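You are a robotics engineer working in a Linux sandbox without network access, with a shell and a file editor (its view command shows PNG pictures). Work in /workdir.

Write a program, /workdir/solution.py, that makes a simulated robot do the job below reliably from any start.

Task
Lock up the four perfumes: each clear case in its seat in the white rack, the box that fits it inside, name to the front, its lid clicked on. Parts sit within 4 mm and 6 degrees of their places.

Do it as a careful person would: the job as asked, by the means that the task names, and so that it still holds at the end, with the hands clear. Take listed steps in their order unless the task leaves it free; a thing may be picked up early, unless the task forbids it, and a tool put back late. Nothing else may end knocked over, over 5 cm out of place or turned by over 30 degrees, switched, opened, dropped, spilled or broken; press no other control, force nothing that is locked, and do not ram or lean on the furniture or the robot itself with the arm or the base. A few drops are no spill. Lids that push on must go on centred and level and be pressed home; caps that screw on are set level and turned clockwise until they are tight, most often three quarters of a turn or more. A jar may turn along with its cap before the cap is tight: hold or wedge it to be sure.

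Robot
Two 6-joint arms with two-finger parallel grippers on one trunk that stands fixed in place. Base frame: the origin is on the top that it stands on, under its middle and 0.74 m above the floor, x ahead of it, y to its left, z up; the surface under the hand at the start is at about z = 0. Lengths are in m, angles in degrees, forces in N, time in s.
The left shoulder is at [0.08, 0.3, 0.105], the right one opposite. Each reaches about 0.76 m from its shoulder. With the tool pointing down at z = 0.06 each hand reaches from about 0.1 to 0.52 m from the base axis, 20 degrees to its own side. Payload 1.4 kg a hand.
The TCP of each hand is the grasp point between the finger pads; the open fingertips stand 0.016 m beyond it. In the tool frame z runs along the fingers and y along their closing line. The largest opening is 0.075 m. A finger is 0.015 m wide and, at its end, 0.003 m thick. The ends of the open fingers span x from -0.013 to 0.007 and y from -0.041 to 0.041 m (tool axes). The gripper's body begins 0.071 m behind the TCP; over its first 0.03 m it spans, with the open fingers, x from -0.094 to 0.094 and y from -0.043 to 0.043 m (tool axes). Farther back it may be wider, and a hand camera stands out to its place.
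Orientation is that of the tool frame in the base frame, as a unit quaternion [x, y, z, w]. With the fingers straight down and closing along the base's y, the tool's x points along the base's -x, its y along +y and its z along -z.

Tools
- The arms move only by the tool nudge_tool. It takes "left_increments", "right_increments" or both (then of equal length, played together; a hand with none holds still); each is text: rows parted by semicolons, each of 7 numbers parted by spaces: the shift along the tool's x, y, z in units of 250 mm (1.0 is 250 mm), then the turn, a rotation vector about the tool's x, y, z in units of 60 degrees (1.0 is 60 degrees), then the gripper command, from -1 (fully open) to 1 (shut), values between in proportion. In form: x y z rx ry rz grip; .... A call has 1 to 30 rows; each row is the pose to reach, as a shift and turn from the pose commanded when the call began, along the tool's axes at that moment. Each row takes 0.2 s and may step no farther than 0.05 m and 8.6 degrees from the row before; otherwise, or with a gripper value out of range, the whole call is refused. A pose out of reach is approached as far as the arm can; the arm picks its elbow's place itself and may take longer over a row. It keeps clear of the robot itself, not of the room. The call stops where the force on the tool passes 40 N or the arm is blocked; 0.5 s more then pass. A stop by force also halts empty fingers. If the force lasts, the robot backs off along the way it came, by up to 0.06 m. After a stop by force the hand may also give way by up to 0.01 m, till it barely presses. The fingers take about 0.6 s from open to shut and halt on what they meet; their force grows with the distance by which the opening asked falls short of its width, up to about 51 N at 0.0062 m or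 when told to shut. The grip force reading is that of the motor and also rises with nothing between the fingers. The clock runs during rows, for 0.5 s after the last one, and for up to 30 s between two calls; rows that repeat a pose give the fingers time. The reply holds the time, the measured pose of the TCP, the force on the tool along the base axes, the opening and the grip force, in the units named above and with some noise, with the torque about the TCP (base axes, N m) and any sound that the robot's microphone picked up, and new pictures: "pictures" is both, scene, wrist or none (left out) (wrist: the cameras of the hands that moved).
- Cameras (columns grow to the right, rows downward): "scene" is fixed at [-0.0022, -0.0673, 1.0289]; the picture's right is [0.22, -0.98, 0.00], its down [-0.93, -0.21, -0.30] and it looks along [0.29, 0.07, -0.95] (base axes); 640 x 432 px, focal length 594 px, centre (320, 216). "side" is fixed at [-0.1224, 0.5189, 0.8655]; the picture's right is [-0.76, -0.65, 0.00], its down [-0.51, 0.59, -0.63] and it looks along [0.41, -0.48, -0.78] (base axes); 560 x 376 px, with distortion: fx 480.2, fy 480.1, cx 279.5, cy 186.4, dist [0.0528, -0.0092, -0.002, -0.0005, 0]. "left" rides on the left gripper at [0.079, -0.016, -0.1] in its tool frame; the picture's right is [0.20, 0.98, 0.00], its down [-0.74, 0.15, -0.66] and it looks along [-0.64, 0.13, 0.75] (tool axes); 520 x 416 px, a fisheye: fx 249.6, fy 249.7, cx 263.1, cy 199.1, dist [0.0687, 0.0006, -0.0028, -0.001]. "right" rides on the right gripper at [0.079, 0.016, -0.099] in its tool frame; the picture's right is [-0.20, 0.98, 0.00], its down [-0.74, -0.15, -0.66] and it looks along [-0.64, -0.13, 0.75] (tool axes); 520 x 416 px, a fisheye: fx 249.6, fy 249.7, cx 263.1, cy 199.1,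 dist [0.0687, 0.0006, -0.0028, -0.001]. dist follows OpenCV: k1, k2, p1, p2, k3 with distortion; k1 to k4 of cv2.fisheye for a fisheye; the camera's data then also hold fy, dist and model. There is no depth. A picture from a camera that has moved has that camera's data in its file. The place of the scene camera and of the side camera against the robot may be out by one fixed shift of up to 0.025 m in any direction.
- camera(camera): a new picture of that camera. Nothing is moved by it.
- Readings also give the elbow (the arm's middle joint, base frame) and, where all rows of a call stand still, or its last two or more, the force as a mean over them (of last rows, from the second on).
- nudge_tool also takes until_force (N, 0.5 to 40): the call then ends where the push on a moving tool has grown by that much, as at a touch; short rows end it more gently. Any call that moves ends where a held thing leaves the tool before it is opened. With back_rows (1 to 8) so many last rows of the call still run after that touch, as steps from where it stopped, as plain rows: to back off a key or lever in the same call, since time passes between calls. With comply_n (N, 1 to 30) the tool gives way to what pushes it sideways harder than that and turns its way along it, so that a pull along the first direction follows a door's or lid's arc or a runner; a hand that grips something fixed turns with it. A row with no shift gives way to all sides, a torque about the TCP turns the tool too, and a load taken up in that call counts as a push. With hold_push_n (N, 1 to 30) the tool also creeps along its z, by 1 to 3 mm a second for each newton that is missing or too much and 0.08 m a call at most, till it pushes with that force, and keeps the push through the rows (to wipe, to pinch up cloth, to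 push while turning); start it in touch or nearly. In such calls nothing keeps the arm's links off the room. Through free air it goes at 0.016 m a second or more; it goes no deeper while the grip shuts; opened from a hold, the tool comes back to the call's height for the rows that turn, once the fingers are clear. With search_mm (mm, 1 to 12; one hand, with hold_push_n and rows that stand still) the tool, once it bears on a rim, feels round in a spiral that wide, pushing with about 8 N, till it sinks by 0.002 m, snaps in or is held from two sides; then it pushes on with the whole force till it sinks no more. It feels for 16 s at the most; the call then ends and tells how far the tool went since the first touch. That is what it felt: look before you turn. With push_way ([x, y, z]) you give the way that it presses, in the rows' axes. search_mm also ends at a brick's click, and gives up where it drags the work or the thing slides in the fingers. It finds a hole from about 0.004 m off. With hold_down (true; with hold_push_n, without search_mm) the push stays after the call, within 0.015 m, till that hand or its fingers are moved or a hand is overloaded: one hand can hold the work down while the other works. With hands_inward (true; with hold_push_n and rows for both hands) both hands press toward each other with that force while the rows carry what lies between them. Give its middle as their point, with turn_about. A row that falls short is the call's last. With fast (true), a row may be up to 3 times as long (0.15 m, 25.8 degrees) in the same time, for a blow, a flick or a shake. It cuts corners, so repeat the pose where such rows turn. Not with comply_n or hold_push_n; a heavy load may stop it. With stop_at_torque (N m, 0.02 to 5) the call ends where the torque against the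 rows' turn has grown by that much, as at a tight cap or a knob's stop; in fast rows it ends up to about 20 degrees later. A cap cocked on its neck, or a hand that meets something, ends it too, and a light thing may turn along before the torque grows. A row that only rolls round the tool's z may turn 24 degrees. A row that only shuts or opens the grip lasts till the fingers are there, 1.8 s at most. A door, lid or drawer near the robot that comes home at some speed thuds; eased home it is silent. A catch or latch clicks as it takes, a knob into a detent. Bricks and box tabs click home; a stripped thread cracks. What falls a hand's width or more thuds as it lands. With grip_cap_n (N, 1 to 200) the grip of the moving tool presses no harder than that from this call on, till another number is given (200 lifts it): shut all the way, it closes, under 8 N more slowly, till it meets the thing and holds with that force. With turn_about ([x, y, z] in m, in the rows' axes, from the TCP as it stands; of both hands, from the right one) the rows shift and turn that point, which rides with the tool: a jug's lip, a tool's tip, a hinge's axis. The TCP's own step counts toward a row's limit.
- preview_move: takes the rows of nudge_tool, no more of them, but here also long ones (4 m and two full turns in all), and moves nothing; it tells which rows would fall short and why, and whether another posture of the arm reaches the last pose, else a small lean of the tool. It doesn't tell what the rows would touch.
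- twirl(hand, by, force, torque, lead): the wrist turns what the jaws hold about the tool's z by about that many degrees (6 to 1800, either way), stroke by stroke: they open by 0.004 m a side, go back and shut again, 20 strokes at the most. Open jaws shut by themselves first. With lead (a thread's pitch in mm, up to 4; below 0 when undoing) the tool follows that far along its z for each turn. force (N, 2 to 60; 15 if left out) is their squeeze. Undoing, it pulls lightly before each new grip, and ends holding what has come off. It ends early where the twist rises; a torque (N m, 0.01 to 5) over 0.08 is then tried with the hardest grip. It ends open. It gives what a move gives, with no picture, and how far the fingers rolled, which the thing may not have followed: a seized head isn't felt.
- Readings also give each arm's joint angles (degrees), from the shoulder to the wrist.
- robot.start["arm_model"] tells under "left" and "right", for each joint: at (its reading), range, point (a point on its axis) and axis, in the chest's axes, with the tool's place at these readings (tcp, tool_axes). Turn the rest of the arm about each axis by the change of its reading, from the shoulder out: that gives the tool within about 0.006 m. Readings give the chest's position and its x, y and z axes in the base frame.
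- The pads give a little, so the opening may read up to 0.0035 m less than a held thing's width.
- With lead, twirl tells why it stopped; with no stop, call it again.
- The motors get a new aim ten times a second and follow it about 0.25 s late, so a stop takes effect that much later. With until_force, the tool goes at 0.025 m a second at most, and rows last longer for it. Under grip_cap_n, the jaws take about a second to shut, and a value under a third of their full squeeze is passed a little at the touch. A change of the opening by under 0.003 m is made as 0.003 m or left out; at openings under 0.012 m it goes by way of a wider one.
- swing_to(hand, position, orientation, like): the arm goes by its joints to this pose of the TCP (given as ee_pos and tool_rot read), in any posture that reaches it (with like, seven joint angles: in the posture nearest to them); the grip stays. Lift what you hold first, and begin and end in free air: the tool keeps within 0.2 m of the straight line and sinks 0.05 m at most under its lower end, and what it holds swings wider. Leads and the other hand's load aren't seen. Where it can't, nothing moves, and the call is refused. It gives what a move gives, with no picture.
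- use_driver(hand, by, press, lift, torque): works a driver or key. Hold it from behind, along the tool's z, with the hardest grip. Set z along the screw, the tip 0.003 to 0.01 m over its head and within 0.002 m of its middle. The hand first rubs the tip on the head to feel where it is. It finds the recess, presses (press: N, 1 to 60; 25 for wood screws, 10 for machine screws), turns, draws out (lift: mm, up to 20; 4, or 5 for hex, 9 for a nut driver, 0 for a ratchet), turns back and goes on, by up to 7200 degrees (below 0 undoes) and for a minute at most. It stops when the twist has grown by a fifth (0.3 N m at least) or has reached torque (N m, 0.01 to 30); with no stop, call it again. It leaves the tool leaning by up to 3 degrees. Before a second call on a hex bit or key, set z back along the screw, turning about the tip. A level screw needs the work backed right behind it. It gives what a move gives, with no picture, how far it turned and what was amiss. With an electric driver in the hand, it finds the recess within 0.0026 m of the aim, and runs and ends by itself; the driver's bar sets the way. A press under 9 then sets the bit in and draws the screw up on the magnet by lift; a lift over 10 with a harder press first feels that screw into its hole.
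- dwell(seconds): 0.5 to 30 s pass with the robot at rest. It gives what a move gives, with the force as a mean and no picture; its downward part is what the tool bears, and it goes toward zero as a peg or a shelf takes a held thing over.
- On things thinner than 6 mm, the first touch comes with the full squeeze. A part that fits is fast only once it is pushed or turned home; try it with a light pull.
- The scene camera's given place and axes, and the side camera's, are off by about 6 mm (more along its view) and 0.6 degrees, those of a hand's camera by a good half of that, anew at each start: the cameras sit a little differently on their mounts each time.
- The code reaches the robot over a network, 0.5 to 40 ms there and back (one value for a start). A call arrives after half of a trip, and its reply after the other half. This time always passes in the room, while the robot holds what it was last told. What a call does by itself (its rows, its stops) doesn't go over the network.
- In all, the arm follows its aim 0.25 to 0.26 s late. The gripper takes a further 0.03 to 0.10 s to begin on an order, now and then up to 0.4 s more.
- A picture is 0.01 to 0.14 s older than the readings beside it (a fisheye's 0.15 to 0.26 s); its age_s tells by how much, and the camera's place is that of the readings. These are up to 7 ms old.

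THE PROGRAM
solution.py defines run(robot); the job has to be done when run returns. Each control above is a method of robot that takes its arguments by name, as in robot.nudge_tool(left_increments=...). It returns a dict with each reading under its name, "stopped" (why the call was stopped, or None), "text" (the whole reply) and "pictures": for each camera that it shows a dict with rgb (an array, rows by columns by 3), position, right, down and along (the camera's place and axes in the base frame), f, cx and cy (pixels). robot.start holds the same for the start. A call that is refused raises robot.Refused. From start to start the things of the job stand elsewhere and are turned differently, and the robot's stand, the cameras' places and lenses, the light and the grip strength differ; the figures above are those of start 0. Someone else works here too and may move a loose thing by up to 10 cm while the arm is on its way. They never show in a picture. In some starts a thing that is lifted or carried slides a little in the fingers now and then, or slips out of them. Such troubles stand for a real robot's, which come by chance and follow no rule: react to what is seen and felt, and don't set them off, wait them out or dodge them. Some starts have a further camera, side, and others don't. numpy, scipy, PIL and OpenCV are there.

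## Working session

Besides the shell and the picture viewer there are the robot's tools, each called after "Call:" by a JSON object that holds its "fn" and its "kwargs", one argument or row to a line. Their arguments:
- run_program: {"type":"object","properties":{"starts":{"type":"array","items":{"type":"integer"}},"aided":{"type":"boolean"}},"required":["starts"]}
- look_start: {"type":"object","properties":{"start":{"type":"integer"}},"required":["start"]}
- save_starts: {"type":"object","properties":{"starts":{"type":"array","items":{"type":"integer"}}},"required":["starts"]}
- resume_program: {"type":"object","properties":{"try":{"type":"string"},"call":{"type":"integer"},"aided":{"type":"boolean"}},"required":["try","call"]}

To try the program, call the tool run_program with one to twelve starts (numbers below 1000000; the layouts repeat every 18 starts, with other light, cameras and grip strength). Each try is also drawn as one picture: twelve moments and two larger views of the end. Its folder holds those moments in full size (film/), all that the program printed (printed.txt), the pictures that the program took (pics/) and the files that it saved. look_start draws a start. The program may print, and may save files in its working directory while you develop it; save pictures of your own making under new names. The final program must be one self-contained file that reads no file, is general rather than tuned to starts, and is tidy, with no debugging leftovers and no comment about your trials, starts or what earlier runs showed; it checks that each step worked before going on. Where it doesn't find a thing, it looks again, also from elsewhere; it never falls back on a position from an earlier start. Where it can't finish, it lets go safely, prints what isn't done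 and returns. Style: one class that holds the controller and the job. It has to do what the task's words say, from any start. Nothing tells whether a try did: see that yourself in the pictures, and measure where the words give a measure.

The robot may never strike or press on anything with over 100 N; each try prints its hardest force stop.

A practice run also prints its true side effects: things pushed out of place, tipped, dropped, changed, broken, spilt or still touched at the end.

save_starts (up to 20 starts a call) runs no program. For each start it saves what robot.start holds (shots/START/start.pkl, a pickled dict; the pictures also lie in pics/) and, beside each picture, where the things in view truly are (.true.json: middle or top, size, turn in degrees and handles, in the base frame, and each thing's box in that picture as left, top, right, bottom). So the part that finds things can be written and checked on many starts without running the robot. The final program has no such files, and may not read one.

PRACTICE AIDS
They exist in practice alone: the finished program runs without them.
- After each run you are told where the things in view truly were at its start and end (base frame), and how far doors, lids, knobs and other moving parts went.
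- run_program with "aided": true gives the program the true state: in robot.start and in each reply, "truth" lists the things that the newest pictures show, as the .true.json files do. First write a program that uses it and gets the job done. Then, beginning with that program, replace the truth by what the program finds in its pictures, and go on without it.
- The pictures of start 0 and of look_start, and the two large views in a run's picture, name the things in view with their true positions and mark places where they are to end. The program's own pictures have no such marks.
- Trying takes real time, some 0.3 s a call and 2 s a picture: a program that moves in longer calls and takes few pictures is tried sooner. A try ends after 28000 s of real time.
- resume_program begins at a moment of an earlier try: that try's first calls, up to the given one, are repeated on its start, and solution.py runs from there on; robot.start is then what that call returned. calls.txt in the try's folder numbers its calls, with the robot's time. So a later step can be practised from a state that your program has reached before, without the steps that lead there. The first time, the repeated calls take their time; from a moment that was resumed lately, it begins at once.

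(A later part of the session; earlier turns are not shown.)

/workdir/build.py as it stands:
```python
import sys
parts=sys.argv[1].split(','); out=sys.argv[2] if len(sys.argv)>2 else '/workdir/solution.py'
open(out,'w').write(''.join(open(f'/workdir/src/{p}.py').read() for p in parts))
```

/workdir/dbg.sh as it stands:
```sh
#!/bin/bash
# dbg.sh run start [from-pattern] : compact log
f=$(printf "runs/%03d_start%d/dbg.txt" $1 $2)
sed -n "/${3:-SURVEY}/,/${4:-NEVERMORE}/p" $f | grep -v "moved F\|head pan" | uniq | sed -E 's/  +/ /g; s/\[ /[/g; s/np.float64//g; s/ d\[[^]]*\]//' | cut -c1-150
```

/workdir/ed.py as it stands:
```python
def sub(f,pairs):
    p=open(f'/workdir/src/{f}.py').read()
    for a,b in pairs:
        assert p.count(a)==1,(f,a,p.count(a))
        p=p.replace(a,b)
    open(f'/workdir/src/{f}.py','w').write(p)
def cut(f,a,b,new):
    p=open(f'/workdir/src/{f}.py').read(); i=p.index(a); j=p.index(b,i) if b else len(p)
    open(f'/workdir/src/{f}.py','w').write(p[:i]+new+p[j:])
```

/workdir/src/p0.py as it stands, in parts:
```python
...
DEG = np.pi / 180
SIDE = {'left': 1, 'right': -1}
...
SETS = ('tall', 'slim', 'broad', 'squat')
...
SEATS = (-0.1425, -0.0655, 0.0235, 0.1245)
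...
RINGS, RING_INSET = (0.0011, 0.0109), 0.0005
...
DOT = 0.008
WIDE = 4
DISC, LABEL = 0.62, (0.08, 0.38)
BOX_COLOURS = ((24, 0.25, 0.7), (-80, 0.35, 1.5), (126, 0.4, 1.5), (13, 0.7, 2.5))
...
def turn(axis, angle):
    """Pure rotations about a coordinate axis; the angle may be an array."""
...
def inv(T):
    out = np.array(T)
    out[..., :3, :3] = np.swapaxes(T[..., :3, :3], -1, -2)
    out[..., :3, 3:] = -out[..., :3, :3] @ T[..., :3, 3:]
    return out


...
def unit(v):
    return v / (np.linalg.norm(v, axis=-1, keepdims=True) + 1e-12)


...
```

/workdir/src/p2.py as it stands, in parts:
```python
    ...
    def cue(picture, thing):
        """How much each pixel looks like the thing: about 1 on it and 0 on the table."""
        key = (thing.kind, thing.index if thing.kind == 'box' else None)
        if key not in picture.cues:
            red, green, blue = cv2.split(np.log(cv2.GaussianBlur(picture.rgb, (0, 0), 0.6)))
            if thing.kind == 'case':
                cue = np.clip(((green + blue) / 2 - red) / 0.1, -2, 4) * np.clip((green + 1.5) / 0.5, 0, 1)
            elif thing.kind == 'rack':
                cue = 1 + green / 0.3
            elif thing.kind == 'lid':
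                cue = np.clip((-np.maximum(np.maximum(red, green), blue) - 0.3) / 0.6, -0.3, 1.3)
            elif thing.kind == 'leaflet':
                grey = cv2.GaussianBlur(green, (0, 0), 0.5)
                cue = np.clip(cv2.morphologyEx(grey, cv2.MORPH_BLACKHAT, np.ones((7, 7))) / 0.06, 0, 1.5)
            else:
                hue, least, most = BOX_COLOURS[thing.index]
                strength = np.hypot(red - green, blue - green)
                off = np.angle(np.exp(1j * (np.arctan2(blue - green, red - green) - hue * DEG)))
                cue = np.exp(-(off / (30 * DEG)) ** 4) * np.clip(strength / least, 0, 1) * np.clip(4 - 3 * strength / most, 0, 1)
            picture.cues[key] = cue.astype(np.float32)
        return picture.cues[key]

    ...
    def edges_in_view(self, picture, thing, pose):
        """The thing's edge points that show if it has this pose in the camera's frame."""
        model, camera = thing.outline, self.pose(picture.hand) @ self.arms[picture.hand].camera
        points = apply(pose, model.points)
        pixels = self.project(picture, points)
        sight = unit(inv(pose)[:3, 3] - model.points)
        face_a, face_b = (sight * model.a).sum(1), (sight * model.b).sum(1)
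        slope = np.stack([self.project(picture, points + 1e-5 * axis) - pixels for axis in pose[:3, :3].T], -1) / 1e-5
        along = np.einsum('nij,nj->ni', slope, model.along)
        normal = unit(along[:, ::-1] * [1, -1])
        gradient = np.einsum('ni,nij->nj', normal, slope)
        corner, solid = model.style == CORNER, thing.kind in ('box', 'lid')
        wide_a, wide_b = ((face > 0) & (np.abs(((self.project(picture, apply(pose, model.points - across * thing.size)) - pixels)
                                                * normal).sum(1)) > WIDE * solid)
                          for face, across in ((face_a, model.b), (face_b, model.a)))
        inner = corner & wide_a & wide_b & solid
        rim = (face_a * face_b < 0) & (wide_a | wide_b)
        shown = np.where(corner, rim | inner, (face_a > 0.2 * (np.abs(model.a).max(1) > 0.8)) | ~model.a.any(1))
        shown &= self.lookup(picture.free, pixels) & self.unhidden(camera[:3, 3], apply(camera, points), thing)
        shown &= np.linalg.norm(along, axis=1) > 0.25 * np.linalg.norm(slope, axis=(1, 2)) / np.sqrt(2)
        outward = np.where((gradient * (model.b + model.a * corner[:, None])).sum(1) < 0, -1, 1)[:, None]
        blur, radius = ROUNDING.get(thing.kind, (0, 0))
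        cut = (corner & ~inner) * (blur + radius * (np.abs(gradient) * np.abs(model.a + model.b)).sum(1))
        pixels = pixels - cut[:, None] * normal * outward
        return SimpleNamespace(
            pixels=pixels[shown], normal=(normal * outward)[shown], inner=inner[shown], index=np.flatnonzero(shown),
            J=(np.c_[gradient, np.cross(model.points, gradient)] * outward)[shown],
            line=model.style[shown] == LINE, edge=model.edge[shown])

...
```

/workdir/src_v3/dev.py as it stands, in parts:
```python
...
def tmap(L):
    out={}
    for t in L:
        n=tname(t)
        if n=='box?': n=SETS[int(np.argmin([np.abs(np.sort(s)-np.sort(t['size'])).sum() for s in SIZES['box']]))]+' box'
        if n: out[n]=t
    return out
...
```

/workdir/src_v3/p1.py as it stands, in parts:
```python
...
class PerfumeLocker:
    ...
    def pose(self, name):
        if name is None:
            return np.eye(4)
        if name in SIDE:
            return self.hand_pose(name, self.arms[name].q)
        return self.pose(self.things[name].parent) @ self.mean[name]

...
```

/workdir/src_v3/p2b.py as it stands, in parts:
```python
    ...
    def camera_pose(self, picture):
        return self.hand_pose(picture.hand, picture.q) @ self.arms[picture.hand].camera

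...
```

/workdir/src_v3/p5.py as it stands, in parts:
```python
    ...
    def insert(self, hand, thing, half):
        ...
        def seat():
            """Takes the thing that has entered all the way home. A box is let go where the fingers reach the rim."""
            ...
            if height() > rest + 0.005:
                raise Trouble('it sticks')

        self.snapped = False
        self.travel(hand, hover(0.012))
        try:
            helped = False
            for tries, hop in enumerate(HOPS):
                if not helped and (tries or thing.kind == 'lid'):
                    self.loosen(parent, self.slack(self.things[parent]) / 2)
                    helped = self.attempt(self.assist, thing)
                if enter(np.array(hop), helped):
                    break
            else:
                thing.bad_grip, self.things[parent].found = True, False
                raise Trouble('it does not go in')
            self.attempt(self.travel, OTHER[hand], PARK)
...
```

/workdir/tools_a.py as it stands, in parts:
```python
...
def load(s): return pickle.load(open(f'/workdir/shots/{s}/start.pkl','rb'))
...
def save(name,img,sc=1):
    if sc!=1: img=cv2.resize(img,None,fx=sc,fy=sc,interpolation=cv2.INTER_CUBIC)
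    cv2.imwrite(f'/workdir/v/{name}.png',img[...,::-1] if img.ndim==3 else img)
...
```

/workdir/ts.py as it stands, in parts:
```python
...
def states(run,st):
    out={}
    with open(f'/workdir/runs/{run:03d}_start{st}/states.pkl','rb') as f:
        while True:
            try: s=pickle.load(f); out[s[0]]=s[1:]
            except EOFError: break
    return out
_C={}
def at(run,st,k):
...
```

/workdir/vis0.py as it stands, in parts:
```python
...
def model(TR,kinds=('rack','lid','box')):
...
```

View /workdir/v/m0.png

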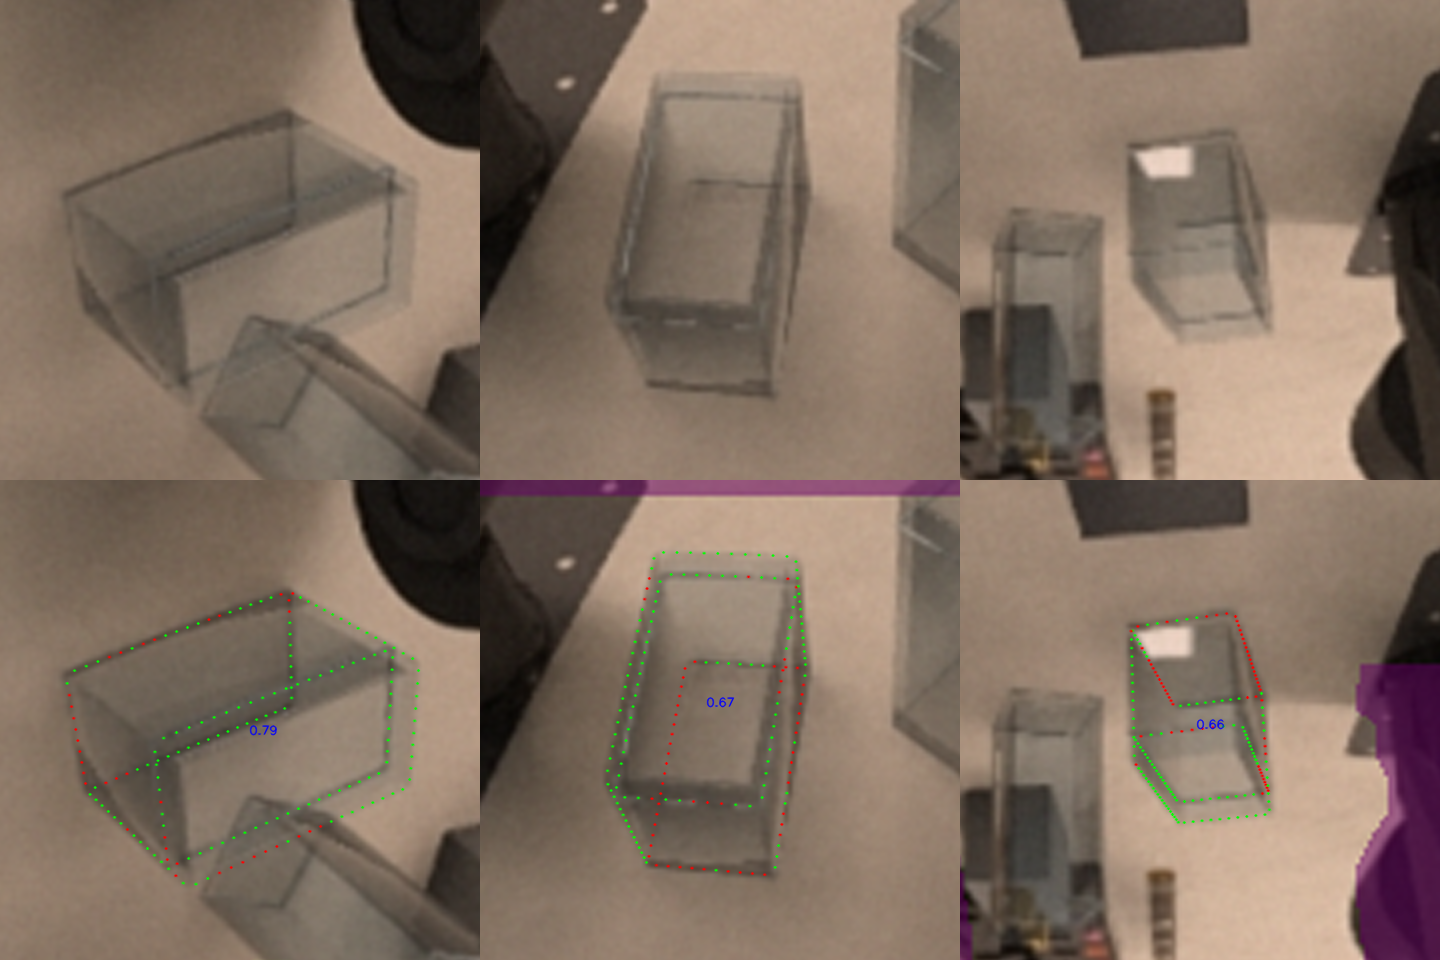

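```bash
cd /workdir; export OMP_NUM_THREADS=1 OPENBLAS_NUM_THREADS=1; cp src/p2.py /tmp/p2_a.py; python3 - <<'E'
from ed import *
sub('p2',[("""        shown &= np.linalg.norm(along, axis=1) >""","""        if thing.kind == 'case':
            shown &= corner | (model.points[:, 2] > RINGS[1]) | (np.abs(face_b + 0.29) > 0.21)  # a wall seen aslant dims the lower ring
        shown &= np.linalg.norm(along, axis=1) >""")])
E
python3 build.py rec,p0,p1,p2,p2b,p3,p4,p5,dev,dev2; python3 tr.py 18 12 33 squat_case; python3 te.py b case; python3 tq.py b case
```

```text
True 3.1s [173.4 287.2  30. ] 0.9999999999999997 104.03206244730274 [([0.174, 0.285, 0.03], -76.0)]
case table  n 79 q5/20/50 [0.79 0.86 0.92] unused 2 neg50/90/max [0.13 0.45 0.59] err50/90/max [1.91 1.91 1.91]
case held   n228 q5/20/50 [0.73 0.79 0.86] unused 0 neg50/90/max [0.45 0.58 0.75] err50/90/max [1.37 2.09 3.32]
case seated n 56 q5/20/50 [0.8  0.86 0.91] unused 0 neg50/90/max [0.2  0.49 0.64] err50/90/max [1.15 1.79 2.37]
case n228 q5/20/50 [0.73 0.79 0.87] unused 0 err50/90/97/max [1.41 2.09 2.6  3.22] rms 1.51 [(18, 12, 24), (18, 14, 17), (16, 4, 18), (16, 1, 37), (18, 14, 16)]
```

```bash
cd /workdir; python3 - <<'E'
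import numpy as np
np.set_printoptions(precision=2,suppress=True,linewidth=200)
R=np.load('v/tq_b.npy'); e=R[np.isfinite(R[:,8])&(R[:,4]>=2)]
print(len(e),e[:,8:].mean(0),e[:,8:].std(0))
for key in np.unique(e[:,:2],axis=0):
    r=e[(e[:,:2]==key).all(1)]
    print(key,' '.join('(%.1f %.1f)'%tuple(x[8:10]) for x in r))
E
```

```text
86 [ 0.99  0.38 -0.46] [0.72 0.8  0.47]
[16.  0.] (0.6 -0.8) (0.8 0.3) (0.7 0.6) (0.4 1.1) (-0.1 0.8) (0.8 1.2)
[16.  1.] (0.8 -0.8) (-0.6 -0.2) (1.4 0.6) (-0.0 2.5)
[16.  3.] (2.1 0.5) (1.6 1.0) (-0.5 0.1) (1.8 0.3) (1.4 1.0) (0.9 -0.2) (0.5 -0.3) (1.1 -0.7)
[16.  4.] (1.0 0.3) (2.0 0.6) (2.7 0.3) (1.3 0.7) (1.5 1.4) (0.9 1.1) (0.7 1.4)
[17.  5.] (1.5 1.2) (1.2 1.2) (1.3 1.3) (1.6 0.8) (1.3 0.6) (0.5 0.2) (0.2 0.0)
[17.  6.] (1.2 1.1) (1.3 1.1) (1.0 0.5) (0.6 0.9) (-0.2 0.9)
[17.  7.] (-0.2 -0.1) (1.9 0.5) (1.5 0.6) (1.8 0.5) (0.3 -0.7) (0.2 -1.0) (0.3 -1.0) (0.2 -0.4)
[17.  8.] (0.3 -0.0) (0.1 0.1) (0.9 0.3) (1.1 0.1) (1.2 -0.1) (1.4 -0.5)
[17. 10.] (1.5 -0.4) (1.0 -1.2) (1.3 -0.1) (1.0 -0.2) (1.4 1.2) (1.1 1.1) (0.2 1.4)
[17. 11.] (1.3 1.7) (0.8 0.4) (1.8 -0.4) (-0.6 -1.2)
[18.  8.] (0.3 -0.5) (0.8 -0.0) (1.6 1.0) (1.4 0.7) (2.1 0.0) (2.1 -0.1) (1.3 0.2) (1.8 -0.7)
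[18. 12.] (1.2 1.5) (2.2 2.4) (1.1 1.1) (0.9 0.7) (1.0 0.5) (1.6 -0.0) (1.6 -0.9)
[18. 13.] (-1.3 1.2) (0.9 0.3) (0.6 -0.2) (0.5 -1.1)
[18. 14.] (1.6 1.7) (2.3 1.8) (1.4 0.4) (0.2 -0.3) (0.8 -0.5)
```

```bash
cd /workdir; export OMP_NUM_THREADS=1 OPENBLAS_NUM_THREADS=1; cat > t43.py <<'E'
from ts import *
import ts,glob
np.set_printoptions(precision=2)
R=np.load('v/tq_b.npy'); e=R[np.isfinite(R[:,8])&(R[:,4]>=2)]; rows=[]; seat=[]
for key in np.unique(e[:,:2],axis=0):
    run,st=map(int,key); S=states(run,st)
    for x in e[(e[:,:2]==key).all(1)]:
        P,p,slack=at(run,st,int(x[2])); n=list(slack)[0]; t=P.things[n]
        c=(inv(P.pose('rack'))@P.camera_pose(p))[:3,3]-[SEATS[t.index],0,0]
        rows.append([t.index,SIDE[p.hand],*c*1000,*x[8:]])
    TR={}
    for nm,kw,r in ts._C[run,st][0]: TR.update(tmap(r.get('truth',[])))
    b=TR['rack']; seat.append([(turn(2,-b['yaw']*DEG)[:3,:3]@(np.array(TR[s+' case']['centre'])-b['centre']))[:2]*1000-[SEATS[i]*1000,0] for i,s in enumerate(SETS)])
    ts._C.clear()
rows=np.array(rows); np.save('v/t43.npy',rows); seat=np.array(seat); print('seat',seat.mean(0).ravel(),seat.std(0).ravel())
for i in range(4):
    for sx in (-1,0,1):
        r=rows[(rows[:,0]==i)&(np.round(unit(rows[:,2:4])[:,0])==sx)]
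        if len(r): print(i,sx,len(r),r[:,1:].mean(0),r[:,5:].std(0))
E
python3 t43.py
```

```text
seat [-0.58 -0.44 -0.38 -0.11 -0.16 -0.33 -0.03 -0.49] [0.58 1.09 0.32 0.73 0.86 0.83 0.65 0.78]
0 -1 7 [   1.   -103.96  -19.44  205.14    1.24   -0.63   -0.51] [0.45 0.31 0.28]
0 0 9 [   1.     15.2  -107.59  200.87    0.18    0.52   -0.2 ] [0.41 1.17 0.36]
1 -1 12 [   1.   -113.42  -18.02  170.82    1.03    0.25   -0.39] [0.43 0.52 0.47]
1 0 7 [   1.     16.06 -109.23  177.52    0.42    0.37   -0.04] [0.3  0.8  0.45]
2 -1 23 [   1.   -113.27  -17.23  156.93    1.33    0.48   -0.42] [0.39 0.42 0.35]
2 1 1 [ -1.   114.15 -21.45 160.72  -0.57  -0.17  -0.44] [0. 0. 0.]
3 -1 20 [   0.7  -114.55  -12.02  133.77    1.51    0.76   -0.7 ] [0.53 0.94 0.58]
3 1 7 [ -1.    97.08 -18.58 165.07  -0.08   0.12  -0.7 ] [0.63 0.5  0.22]
```

```bash
cd /workdir; export OMP_NUM_THREADS=1 OPENBLAS_NUM_THREADS=1; python3 - <<'E'
from ed import *
sub('p5',[("if not helped and (tries or thing.kind == 'lid'):","if not helped and (tries or thing.kind == 'lid' or thing.setbacks > 1):")])
sub('p2',[("> WIDE * solid)","> 4 * solid)")])
sub('p0',[("WIDE = 4\n","")])
E
python3 build.py rec,p0,p1,p2,p2b,p3,p4,p5,dev,dev2; cat td.py | head -40; time python3 td.py 7 1 2 7 2>&1 | tail -20
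```

```text
from tv import *
np.set_printoptions(precision=1,suppress=True,linewidth=200)
def errs(P,TR):
    N=[k for k in TR if P.things[k].found and k!='leaflet']
    A=np.array([P.pose(k)[:2,3] for k in N]); B=np.array([TR[k]['centre'][:2] for k in N])
    ok=np.linalg.norm(A-B,axis=1)<.04; a=A[ok]-A[ok].mean(0); b=B[ok]-B[ok].mean(0); th=np.arctan2((a[:,0]*b[:,1]-a[:,1]*b[:,0]).sum(),(a*b).sum())
    G=shift(*B[ok].mean(0),0)@turn(2,th)@shift(*-A[ok].mean(0),0); out=''
    for k,t in P.things.items():
        if k not in TR: continue
        if not t.found: out+=' %s:MISSING'%k; continue
        d=to_twist(inv(tpose(TR[k]))@G@P.pose(k)); m=360 if t.kind=='box' and 0 else 180; y=(d[5]/DEG+m/2)%m-m/2
        out+=' %s:%.1f/%.0f'%(k[:2]+t.kind[0],np.linalg.norm(d[:2])*1000,y)
    return out
if __name__=='__main__':
  for st in map(int,sys.argv[2:]):
    P,pics,TR=survey(int(sys.argv[1]),st); t0=time.time()
    P.read_survey([pics[i] for i in (4,2,3,5,1,0,10,8,9,11,7,6)])
    print(st,'%.1fs'%(time.time()-t0),errs(P,TR))
1 19.1s  rar:1.0/1 lel:7.3/1 tac:2.3/0 slc:1.2/-0 brc:1.9/-0 sqc:1.3/-0 tab:0.7/0 slb:0.6/1 brb:0.5/1 sqb:0.2/0 tal:0.7/-1 sll:1.0/1 brl:1.6/1 sql:2.0/0
2 14.9s  rar:0.7/-0 lel:1.4/-1 tac:0.8/0 slc:0.6/-1 brc:0.8/0 sqc:0.6/-0 tab:0.5/-1 slb:0.7/0 brb:0.4/-1 sqb:0.5/-1 tal:0.5/-90 sll:0.6/-0 brl:0.4/0 sql:0.4/-0
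7 19.8s  rar:0.3/-0 lel:3.7/0 tac:2.5/3 slc:0.5/0 brc:1.7/-1 sqc:0.5/-1 tab:0.4/1 slb:0.6/1 brb:0.4/-0 sqb:0.3/-0 tal:0.5/-0 sll:0.5/-1 brl:0.7/1 sql:1.4/-1
real	0m55.970s
user	0m52.082s
sys	0m1.062s
```

Call:
{"fn": "run_program", "kwargs": {
  "starts": [27,33,34,35,39,44],
  "aided": true
}}

```text
start 27: the program ran to its end; ended at 801 s after 356 calls; force stops 0; side effects: none; picture: runs/019_start27/film.png
truly, at the start (base frame, m): perfume rack middle [0.343, 0.094, 0.011], turned -90.0 degrees; tall security case middle [0.225, 0.465, 0.054], turned -81.0 degrees; perfume box middle [0.377, -0.131, 0.059], turned -148.0 degrees; slim security case middle [0.49, 0.366, 0.046], turned -78.0 degrees; perfume box middle [0.164, -0.191, 0.051], turned 137.0 degrees; broad security case middle [0.393, 0.417, 0.038], turned -74.0 degrees; perfume box middle [0.29, -0.181, 0.043], turned -104.0 degrees; squat security case middle [0.312, 0.349, 0.03], turned -95.0 degrees; perfume box middle [0.264, -0.27, 0.035], turned -148.0 degrees; tall case lid middle [0.234, 0.006, 0.015], turned 56.0 degrees; slim case lid middle [0.232, 0.171, 0.015], turned 128.0 degrees; broad case lid middle [0.101, 0.077, 0.015], turned -89.0 degrees; squat case lid middle [0.148, 0.189, 0.015], turned -94.0 degrees; perfume rack leaflet middle [0.538, 0.093, 0.133], turned -92.0 degrees; buff tester bottle middle [0.38, 0.59, 0.037], turned -99.0 degrees; bottle pump middle [0.28, 0.603, 0.052], turned -90.0 degrees
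truly, at the end (base frame, m): perfume rack middle [0.343, 0.094, 0.011], turned -90.0 degrees; tall security case middle [0.344, 0.237, 0.062], turned -91.0 degrees; perfume box middle [0.343, 0.238, 0.071], turned -91.0 degrees; slim security case middle [0.343, 0.159, 0.054], turned -91.0 degrees; perfume box middle [0.342, 0.159, 0.063], turned -91.0 degrees; broad security case middle [0.342, 0.069, 0.046], turned 89.0 degrees; perfume box middle [0.341, 0.068, 0.055], turned -92.0 degrees; squat security case middle [0.342, -0.032, 0.038], turned 90.0 degrees; perfume box middle [0.341, -0.032, 0.047], turned -91.0 degrees; tall case lid middle [0.344, 0.237, 0.124], turned 88.0 degrees; slim case lid middle [0.343, 0.159, 0.108], turned 90.0 degrees; broad case lid middle [0.342, 0.069, 0.092], turned -91.0 degrees; squat case lid middle [0.342, -0.032, 0.076], turned -90.0 degrees; bottle pump middle [0.28, 0.603, 0.052], turned -90.0 degrees; buff tester bottle middle [0.38, 0.59, 0.037], turned -99.0 degrees; pump holder middle [0.28, 0.635, 0.028], turned -90.0 degrees
calls 356 pics 89 sim 801 real 1088 cpu 46

start 33: the program ran to its end; ended at 855 s after 369 calls; force stops 0; side effects: none; picture: runs/019_start33/film.png
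truly, at the start (base frame, m): perfume rack middle [0.401, 0.054, 0.011], turned -100.0 degrees; tall security case middle [0.348, 0.396, 0.054], turned -82.0 degrees; perfume box middle [0.435, -0.234, 0.059], turned -114.0 degrees; slim security case middle [0.436, 0.286, 0.046], turned -150.0 degrees; perfume box middle [0.259, -0.326, 0.051], turned 137.0 degrees; broad security case middle [0.449, 0.382, 0.038], turned 117.0 degrees; perfume box middle [0.3, -0.184, 0.043], turned -91.0 degrees; squat security case middle [0.335, 0.3, 0.03], turned -95.0 degrees; perfume box middle [0.556, -0.315, 0.035], turned 15.0 degrees; tall case lid middle [0.286, 0.013, 0.015], turned 178.0 degrees; slim case lid middle [0.273, 0.108, 0.015], turned -88.0 degrees; broad case lid middle [0.202, -0.054, 0.015], turned -71.0 degrees; squat case lid middle [0.216, 0.204, 0.015], turned -103.0 degrees; buff tester bottle middle [0.43, 0.54, 0.037], turned -99.0 degrees; bottle pump middle [0.33, 0.553, 0.052], turned -90.0 degrees; swab pot middle [0.495, 0.58, 0.039], turned 90.0 degrees
truly, at the end (base frame, m): perfume rack middle [0.401, 0.054, 0.011], turned -100.0 degrees; tall security case middle [0.424, 0.194, 0.062], turned -100.0 degrees; perfume box middle [0.423, 0.196, 0.071], turned -100.0 degrees; slim security case middle [0.412, 0.119, 0.054], turned 81.0 degrees; perfume box middle [0.412, 0.12, 0.063], turned -99.0 degrees; broad security case middle [0.396, 0.03, 0.046], turned 80.0 degrees; perfume box middle [0.397, 0.03, 0.055], turned -100.0 degrees; squat security case middle [0.379, -0.069, 0.038], turned 80.0 degrees; perfume box middle [0.378, -0.07, 0.047], turned -100.0 degrees; tall case lid middle [0.424, 0.194, 0.124], turned -100.0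 degrees; slim case lid middle [0.412, 0.119, 0.108], turned -99.0 degrees; broad case lid middle [0.396, 0.03, 0.092], turned -101.0 degrees; squat case lid middle [0.379, -0.069, 0.076], turned -101.0 degrees; bottle pump middle [0.33, 0.553, 0.052], turned -90.0 degrees; pump holder middle [0.33, 0.585, 0.028], turned -90.0 degrees; bottle pump middle [0.33, 0.617, 0.052], turned -90.0 degrees
T 130 tall box it slipped out of the fingers
calls 369 pics 97 sim 855 real 1127 cpu 55

start 34: the program ran to its end; ended at 898 s after 395 calls; force stops 0; side effects: none; picture: runs/019_start34/film.png
truly, at the start (base frame, m): perfume rack middle [0.411, -0.091, 0.011], turned -90.0 degrees; tall security case middle [0.344, 0.251, 0.054], turned -115.0 degrees; perfume box middle [0.475, -0.335, 0.059], turned 83.0 degrees; slim security case middle [0.449, 0.15, 0.046], turned -110.0 degrees; perfume box middle [0.209, -0.421, 0.051], turned -114.0 degrees; broad security case middle [0.418, 0.262, 0.038], turned -94.0 degrees; perfume box middle [0.334, -0.329, 0.043], turned -67.0 degrees; squat security case middle [0.352, 0.149, 0.03], turned -92.0 degrees; perfume box middle [0.554, -0.357, 0.035], turned -114.0 degrees; tall case lid middle [0.256, -0.145, 0.015], turned -148.0 degrees; slim case lid middle [0.295, -0.038, 0.015], turned -90.0 degrees; broad case lid middle [0.264, -0.286, 0.015], turned -92.0 degrees; squat case lid middle [0.185, -0.042, 0.015], turned -78.0 degrees; buff tester bottle middle [0.43, 0.39, 0.037], turned -99.0 degrees; bottle pump middle [0.33, 0.403, 0.052], turned -90.0 degrees; pump holder middle [0.33, 0.435, 0.028], turned -90.0 degrees
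truly, at the end (base frame, m): perfume rack middle [0.411, -0.091, 0.011], turned -90.0 degrees; tall security case middle [0.41, 0.052, 0.062], turned -90.0 degrees; perfume box middle [0.41, 0.051, 0.071], turned -90.0 degrees; slim security case middle [0.411, -0.026, 0.054], turned -90.0 degrees; perfume box middle [0.411, -0.028, 0.063], turned -90.0 degrees; broad security case middle [0.411, -0.115, 0.046], turned 90.0 degrees; perfume box middle [0.409, -0.115, 0.055], turned -90.0 degrees; squat security case middle [0.411, -0.217, 0.038], turned -90.0 degrees; perfume box middle [0.409, -0.217, 0.047], turned -90.0 degrees; tall case lid middle [0.41, 0.052, 0.124], turned -91.0 degrees; slim case lid middle [0.411, -0.026, 0.108], turned -90.0 degrees; broad case lid middle [0.411, -0.115, 0.092], turned -90.0 degrees; squat case lid middle [0.411, -0.217, 0.076], turned -89.0 degrees; bottle pump middle [0.33, 0.403, 0.052], turned -90.0 degrees; bottle pump middle [0.33, 0.467, 0.052], turned -90.0 degrees; pump holder middle [0.33, 0.435, 0.028], turned -90.0 degrees
calls 395 pics 100 sim 898 real 1207 cpu 56

start 35: the program ran to its end; ended at 944 s after 416 calls; force stops 0; side effects: none; picture: runs/019_start35/film.png
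truly, at the start (base frame, m): perfume rack middle [0.419, -0.048, 0.011], turned -94.0 degrees; tall security case middle [0.262, 0.27, 0.054], turned -77.0 degrees; perfume box middle [0.415, -0.286, 0.059], turned 157.0 degrees; slim security case middle [0.454, 0.189, 0.046], turned 129.0 degrees; perfume box middle [0.252, -0.287, 0.051], turned 160.0 degrees; broad security case middle [0.573, 0.275, 0.038], turned -73.0 degrees; perfume box middle [0.322, -0.278, 0.043], turned -81.0 degrees; squat security case middle [0.333, 0.208, 0.03], turned -89.0 degrees; perfume box middle [0.443, -0.383, 0.035], turned -72.0 degrees; tall case lid middle [0.282, -0.15, 0.015], turned -166.0 degrees; slim case lid middle [0.263, -0.038, 0.015], turned -72.0 degrees; broad case lid middle [0.183, -0.16, 0.015], turned -94.0 degrees; squat case lid middle [0.211, 0.109, 0.015], turned -63.0 degrees; buff tester bottle middle [0.43, 0.44, 0.037], turned -99.0 degrees; bottle pump middle [0.33, 0.453, 0.052], turned -90.0 degrees; pump holder middle [0.33, 0.485, 0.028], turned -90.0 degrees
truly, at the end (base frame, m): perfume rack middle [0.419, -0.048, 0.011], turned -94.0 degrees; tall security case middle [0.43, 0.095, 0.062], turned -96.0 degrees; perfume box middle [0.43, 0.096, 0.071], turned -96.0 degrees; slim security case middle [0.424, 0.018, 0.054], turned 85.0 degrees; perfume box middle [0.425, 0.017, 0.063], turned -95.0 degrees; broad security case middle [0.417, -0.071, 0.046], turned 87.0 degrees; perfume box middle [0.418, -0.072, 0.055], turned -94.0 degrees; squat security case middle [0.41, -0.173, 0.038], turned -94.0 degrees; perfume box middle [0.41, -0.173, 0.047], turned -94.0 degrees; tall case lid middle [0.43, 0.095, 0.124], turned -96.0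 degrees; slim case lid middle [0.424, 0.018, 0.108], turned -95.0 degrees; broad case lid middle [0.417, -0.071, 0.092], turned -93.0 degrees; squat case lid middle [0.41, -0.173, 0.076], turned -94.0 degrees; bottle pump middle [0.33, 0.453, 0.052], turned -90.0 degrees; bottle pump middle [0.33, 0.517, 0.052], turned -90.0 degrees; pump holder middle [0.33, 0.485, 0.028], turned -90.0 degrees
T 75 broad case the fingers do not pass
calls 416 pics 103 sim 944 real 1244 cpu 52

start 39: the program ran to its end; ended at 857 s after 377 calls; force stops 0; side effects: none; picture: runs/019_start39/film.png
truly, at the start (base frame, m): perfume rack middle [0.41, 0.005, 0.011], turned -81.0 degrees; tall security case middle [0.22, 0.275, 0.054], turned -69.0 degrees; perfume box middle [0.534, -0.23, 0.059], turned -81.0 degrees; slim security case middle [0.476, 0.251, 0.046], turned -59.0 degrees; perfume box middle [0.375, -0.31, 0.051], turned -69.0 degrees; broad security case middle [0.456, 0.343, 0.038], turned -55.0 degrees; perfume box middle [0.342, -0.229, 0.043], turned -66.0 degrees; squat security case middle [0.361, 0.253, 0.03], turned -83.0 degrees; perfume box middle [0.477, -0.232, 0.035], turned -83.0 degrees; tall case lid middle [0.285, -0.107, 0.015], turned -91.0 degrees; slim case lid middle [0.281, -0.001, 0.015], turned -124.0 degrees; broad case lid middle [0.145, -0.019, 0.015], turned -56.0 degrees; squat case lid middle [0.206, 0.165, 0.015], turned -76.0 degrees; buff tester bottle middle [0.43, 0.49, 0.037], turned -99.0 degrees; bottle pump middle [0.33, 0.503, 0.052], turned -90.0 degrees; pump holder middle [0.33, 0.535, 0.028], turned -90.0 degrees
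truly, at the end (base frame, m): perfume rack middle [0.41, 0.005, 0.011], turned -81.0 degrees; tall security case middle [0.387, 0.147, 0.062], turned -81.0 degrees; perfume box middle [0.388, 0.148, 0.071], turned -81.0 degrees; slim security case middle [0.4, 0.071, 0.054], turned -81.0 degrees; perfume box middle [0.402, 0.071, 0.063], turned -81.0 degrees; broad security case middle [0.413, -0.019, 0.046], turned -81.0 degrees; perfume box middle [0.413, -0.018, 0.055], turned -81.0 degrees; squat security case middle [0.429, -0.118, 0.038], turned -81.0 degrees; perfume box middle [0.429, -0.117, 0.047], turned -80.0 degrees; tall case lid middle [0.387, 0.147, 0.124], turned -80.0 degrees; slim case lid middle [0.4, 0.071, 0.108], turned 98.0 degrees; broad case lid middle [0.413, -0.019, 0.092], turned -81.0 degrees; squat case lid middle [0.429, -0.118, 0.076], turned -80.0 degrees; bottle pump middle [0.33, 0.503, 0.052], turned -90.0 degrees; bottle pump middle [0.33, 0.567, 0.052], turned -90.0 degrees; pump holder middle [0.33, 0.535, 0.028], turned -90.0 degrees
T 307 broad lid it is not where it should be
calls 377 pics 96 sim 857 real 1163 cpu 56

start 44: the program ran to its end; ended at 945 s after 398 calls; force stops 0; side effects: none; picture: runs/019_start44/film.png
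truly, at the start (base frame, m): perfume rack middle [0.423, -0.042, 0.011], turned -90.0 degrees; tall security case middle [0.287, 0.316, 0.054], turned -164.0 degrees; perfume box middle [0.421, -0.293, 0.059], turned 82.0 degrees; slim security case middle [0.516, 0.209, 0.046], turned -80.0 degrees; perfume box middle [0.263, -0.35, 0.051], turned -100.0 degrees; broad security case middle [0.366, 0.309, 0.038], turned -80.0 degrees; perfume box middle [0.324, -0.298, 0.043], turned 88.0 degrees; squat security case middle [0.341, 0.185, 0.03], turned -95.0 degrees; perfume box middle [0.559, -0.351, 0.035], turned -79.0 degrees; tall case lid middle [0.261, -0.097, 0.015], turned -61.0 degrees; slim case lid middle [0.329, 0.067, 0.015], turned -110.0 degrees; broad case lid middle [0.301, -0.191, 0.015], turned -54.0 degrees; squat case lid middle [0.157, 0.011, 0.015], turned -86.0 degrees; buff tester bottle middle [0.43, 0.44, 0.037], turned -99.0 degrees; bottle pump middle [0.33, 0.453, 0.052], turned -90.0 degrees; pump holder middle [0.33, 0.485, 0.028], turned -90.0 degrees
truly, at the end (base frame, m): perfume rack middle [0.423, -0.042, 0.011], turned -90.0 degrees; tall security case middle [0.423, 0.102, 0.062], turned 89.0 degrees; perfume box middle [0.422, 0.103, 0.071], turned -90.0 degrees; slim security case middle [0.424, 0.025, 0.054], turned -90.0 degrees; perfume box middle [0.425, 0.025, 0.063], turned -90.0 degrees; broad security case middle [0.423, -0.066, 0.046], turned 90.0 degrees; perfume box middle [0.422, -0.066, 0.055], turned -90.0 degrees; squat security case middle [0.423, -0.167, 0.038], turned -90.0 degrees; perfume box middle [0.422, -0.168, 0.047], turned -90.0 degrees; tall case lid middle [0.423, 0.102, 0.124], turned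 -92.0 degrees; slim case lid middle [0.424, 0.025, 0.108], turned -90.0 degrees; broad case lid middle [0.423, -0.066, 0.092], turned 90.0 degrees; squat case lid middle [0.423, -0.167, 0.076], turned -89.0 degrees; bottle pump middle [0.33, 0.453, 0.052], turned -90.0 degrees; bottle pump middle [0.33, 0.517, 0.052], turned -90.0 degrees; pump holder middle [0.33, 0.485, 0.028], turned -90.0 degrees
T 148 tall box the other arm is in the way
calls 398 pics 100 sim 945 real 1269 cpu 56
```

```bash
cd /workdir; ./dbg.sh 19 35 | grep -B14 -A22 "do not pass" | cut -c1-150; echo ------; ./dbg.sh 19 39 | grep -B6 -A12 "not where" | cut -c1-150; echo -----; ./dbg.sh 19 44 | grep -B16 -A14 "in the way" | cut -c1-190
```

```text
[53 144s] pic 18 r rack:95/176 *sqc:92/106 EST[-4.8 1.3 34.7] TRUE[-4.3 1.4 35. ] y-1 t3/0
[55 149s] settle [-0.1 0.9] -> [-0.1 0.3 -0.1 0.2 0.3] n 1 h 8.6
[56 149s] pic 19 r rack:94/157 *sqc:87/107 EST[0.3 0.9 22.7] TRUE[-0.2 0.7 23. ] y0 t2/0
[57 152s] settle [-1.1 -0. ] -> [-0.4 0.2 -0. 0.1 0.5] n 1 h 10.5
[62 161s] pic 20 r rack:97/220 *sqc:91/132 EST[0.4 -0.8 -0. ] TRUE[-0.1 -1.3 0. ] y0 t0/0
[62 161s] PLAN broad case left w69 t30 half1 at [586.5 274.2 0. ] up1.0 
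[67 176s] pic 21 l *brc:94/173
[69 178s] pic 22 l *brc:98/161
[71 184s] settle [-2.6 -1.6] -> [-1.3 0.2 0.7 1.1 -0.1] n 2 h 12.3
[72 184s] pic 23 l *brc:96/157
[72 184s] settle [-1.1 -0.2] -> [-1.1 -0.2 0.6 1.2 -0.3] n 0 h 11.9
[73 187s] lower short 3.0 F [0.3 0.3 0. ]
[74 189s] lower short 6.2 F [3.3 -1.4 3. ]
[75 191s] lower short -13.4 F [2.1 0.2 -2.1]
[75 191s] TROUBLE broad case Trouble('the fingers do not pass')
[75 191s] PLAN broad case left w69 t30 half1 at [586.2 274.7 0. ] up1.0 
[78 194s] pic 24 l *brc:95/163
[80 196s] pic 25 l *brc:93/165
[83 206s] settle [-2.6 -3.1] -> [-0.6 -0.2 1.2 0.4 -0. ] n 3 h 13.0
[84 206s] pic 26 l *brc:96/159
[86 212s] settle [0.2 -0.5] -> [-0.8 -0. 1.3 0.7 -0.1] n 2 h 13.5
[87 212s] pic 27 l *brc:94/157
[89 218s] settle [-0.5 0.2] -> [-0.2 0.2 0.7 0.7 1. ] n 2 h 10.2
[90 220s] lower short 5.9 F [2.2 -0.4 1.8]
[91 222s] lower short 4.8 F [2.6 -0.4 3.5]
[92 224s] grip 68.8 f27.3 centre -0.9
[94 225s] pic 28 l *brc:97/118
[94 225s] REPLAN broad case left w69 t28 half0 at [584.3 275.1 30.9] up1.0 stand [150. 0.] up1
[97 236s] pic 29 l *brc:84/112
[100 242s] PLAN broad case right w43 t15 half0 at [150. 0. 0.] up1.0 
[105 257s] pic 30 r *brc:88/173
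[107 262s] grip 42.5 f32.0 centre -1.6
[109 264s] pic 31 r *brc:92/114
[113 276s] pic 32 r rack:92/141 *brc:95/116 EST[-4.5 -1.8 25.5] TRUE[-4.3 -2.7 26. ] y0 t1/0
[114 276s] pic 33 l rack:98/335 *brc:64/116 EST[-3.8 -1.9 26.4] TRUE[-4.3 -2.7 26. ] y0 t1/0
[116 281s] settle [0.2 -0.7] -> [0.2 -0.1 0.2 -0.3 0.5] n 1 h 9.3
[117 281s] pic 34 r rack:88/140 *brc:83/117 EST[-1. 0.5 22.8] TRUE[-0.4 -0.4 23. ] y0 t1/0
------
[295 663s] settle [0.5 -0.5] -> [0.3 -0.3 0.1 -0. 0.1] n 1 h 23.3
[299 674s] push [0 0 -8] rel [-0.2 0.7 0.9 -0.6 0.5 0.2] clicked False
[300 677s] NOTE ['heard: snap']
[301 678s] push [0 0 -16] rel [-0.5 1. -0.7 -0.6 0.6 0.2] clicked True
[303 682s] PLAN broad lid right w49 t30 half0 at [154.7 -19.5 0. ] up1.0 
[307 694s] pic 79 r rack:96/52 *brl:0/112!
[307 694s] TROUBLE broad lid Trouble('it is not where it should be')
[307 694s] SEARCH broad lid [154.7 -19.5 0. ]
[310 701s] view 80 right [209.8 -171.1 248.4]
[314 714s] view 81 left [157.1 155.4 234.4]
[317 724s] view 82 right [22.6 -156.2 250.1]
[318 724s] pic 82 r *brl:89/112
[318 724s] pic 82 l brc:26/49! *brl:100/112
[318 724s] pic 82 r *brl:90/70
[318 724s] FOUND broad lid [195.1 60.9 14.5] up1.0 done False TRUE [0.186, 0.062, 0.015] 0
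[318 724s] PLAN broad lid right w49 t30 half0 at [195.1 60.9 0. ] up1.0 
[321 731s] pic 83 r rack:96/53 *brl:93/112
[323 736s] grip 48.9 f33.6 centre -1.2
[325 738s] pic 84 r rack:92/38 *brl:86/61
-----
[118 285s] pic 35 l rack:67/199 *tac:73/112 EST[0.4 0.5 24.8] TRUE[-1.5 1. 26. ] y0 t2/0
[118 285s] settle [0.4 0.1] -> [0.4 0.1 -0. -0.3 -0.1] n 0 h 10.8
[123 294s] pic 36 l rack:77/224 sqb:20/75! *tac:95/120 EST[-0.1 0.2 -0. ] TRUE[-1.5 0. 0. ] y0 t0/0
[123 294s] SEARCH squat box [558.5 -344.9 0. ]
[128 308s] view 37 right [414.2 -264. 254.5]
[132 318s] view 38 right [391.1 -461.8 242.4]
[136 331s] view 39 left [522.6 -57.8 232.2]
[137 331s] pic 39 r *sqb:98/116
[137 331s] pic 39 r sqc:65/83 *sqb:99/116
[137 331s] pic 39 l *sqb:69/69!
[137 331s] FOUND squat box [558.4 -345.4 35. ] up1.0 done False TRUE [0.559, -0.351, 0.035] 0
[137 331s] PLAN tall box right w36 t20 half0 at [418.6 -289.2 0. ] up1.0 stand [150. -130.] up1
[142 346s] pic 40 r rack:97/111 *tab:95/122
[144 352s] grip 35.7 f17.8 centre 1.0
[146 354s] pic 41 r rack:95/97 *tab:98/86
[146 354s] REPLAN tall box right w36 t20 half0 at [417.5 -289.5 27.1] up1.0 stand [160. 150.] up1
[148 363s] TROUBLE tall box Trouble('the other arm is in the way')
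[148 363s] REPLAN tall box right w36 t20 half0 at [156.2 145.8 28.9] up1.0 stand [180. 140.] up1
[151 366s] pic 42 r rack:96/125 tac:86/109 *tab:100/91
[154 372s] PLAN tall box left w36 t30 half0 at [180. 140. 0.] up1.0 
[158 384s] pic 43 l rack:93/333 tac:73/53 *tab:100/78
[160 390s] grip 35.7 f17.8 centre 1.1
[162 392s] pic 44 l rack:99/301 tac:68/19! *tab:98/90
[167 408s] pic 45 l rack:84/33 tac:89/48 *tab:96/90 EST[-3.2 -4.1 122.1] TRUE[-3. -3. 122.] y0 t2/0
[168 408s] pic 46 r rack:79/154 tac:72/105 *tab:84/94 EST[-3.4 -3.7 122.7] TRUE[-3. -3. 122.] y0 t2/0
[174 425s] settle [-3.9 -1.6] -> [-0.1 -0.9 0.2 -0.4 1.5] n 5 h 10.5
[175 425s] pic 47 l rack:78/37 tac:84/52 *tab:90/90 EST[-0.7 -2.6 114.9] TRUE[-0. -2. 115.] y2 t2/0
[176 425s] pic 48 r rack:79/153 tac:71/96 *tab:85/94 EST[-0.8 -2.3 115.2] TRUE[-0. -2. 115.] y2 t2/0
[180 437s] settle [1. 0.] -> [-0.2 0.6 0.1 -0.3 0. ] n 4 h 14.0
[187 455s] pic 49 l rack:75/178 tac:83/83 *tab:86/36 EST[-1. -1.6 -0. ] TRUE[-1. -2. -0.] y0 t0/0
[187 455s] PLAN slim box right w34 t5 half0 at [261. -348.2 0. ] up1.0 stand [140. -140.] up1
```

```bash
cd /workdir; ./dbg.sh 19 33 | grep -B4 -A14 "slipped" | cut -c1-150; grep -l "slipped" runs/01[4-9]_*/dbg.txt | while read f; do echo $f; grep -A7 "slipped" $f | grep "FOUND\|slipped" | cut -c1-140; done; grep -c "push \[ *0 *0 *-8" runs/019_*/dbg.txt
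```

```text
[120 292s] pic 36 r rack:85/275 tac:30/30! *tab:96/50
[123 299s] PLAN tall box left w36 t30 half0 at [140. 70. 0.] up1.0 
[127 310s] pic 37 l rack:87/262 tac:93/77 *tab:91/122
[129 316s] grip 35.8 f17.0 centre 0.8
[130 318s] TROUBLE tall box Trouble('it slipped out of the fingers')
[130 318s] SEARCH tall box [138.9 68.4 27.2]
[135 326s] view 38 left [44.6 163.5 253.4]
[138 337s] view 39 right [226.7 -151.2 216.6]
[140 343s] view 40 right [39.6 -120.9 227.9]
[141 343s] pic 40 l *tab:96/122
[141 343s] pic 40 r *tab:96/122
[141 343s] pic 40 r *tab:97/110
[141 343s] FOUND tall box [145.4 65. 59. ] up1.0 done False TRUE [0.14, 0.069, 0.059] 0
[141 343s] PLAN tall box left w36 t30 half0 at [145.4 65. 0. ] up1.0 
[145 354s] pic 41 l rack:89/257 tac:90/84 *tab:86/122
[147 360s] grip 35.8 f18.2 centre 0.8
[149 362s] pic 42 l rack:91/170 tac:81/109 *tab:89/87
[152 372s] pic 43 l rack:90/70 tac:88/51 *tab:92/89 EST[0.1 8.2 120.6] TRUE[0.4 -8.1 121. ] y1 t2/0
[153 372s] pic 44 r rack:77/100 tac:71/99 *tab:90/54 EST[0.1 7.7 120.7] TRUE[0.4 -8.1 121. ] y1 t2/0
runs/014_start2/dbg.txt
[192 449s] TROUBLE broad box Trouble('it slipped out of the fingers')
runs/017_start11/dbg.txt
[58 155s] TROUBLE broad case Trouble('it slipped out of the fingers')
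[97 244s] TROUBLE slim case Trouble('it slipped out of the fingers')
runs/017_start6/dbg.txt
[126 302s] TROUBLE tall box Trouble('it slipped out of the fingers')
[160 393s] TROUBLE tall box Trouble('it slipped out of the fingers')
runs/019_start33/dbg.txt
[130 318s] TROUBLE tall box Trouble('it slipped out of the fingers')
runs/019_start27/dbg.txt:5
runs/019_start33/dbg.txt:5
runs/019_start34/dbg.txt:7
runs/019_start35/dbg.txt:6
runs/019_start39/dbg.txt:5
runs/019_start44/dbg.txt:4
```

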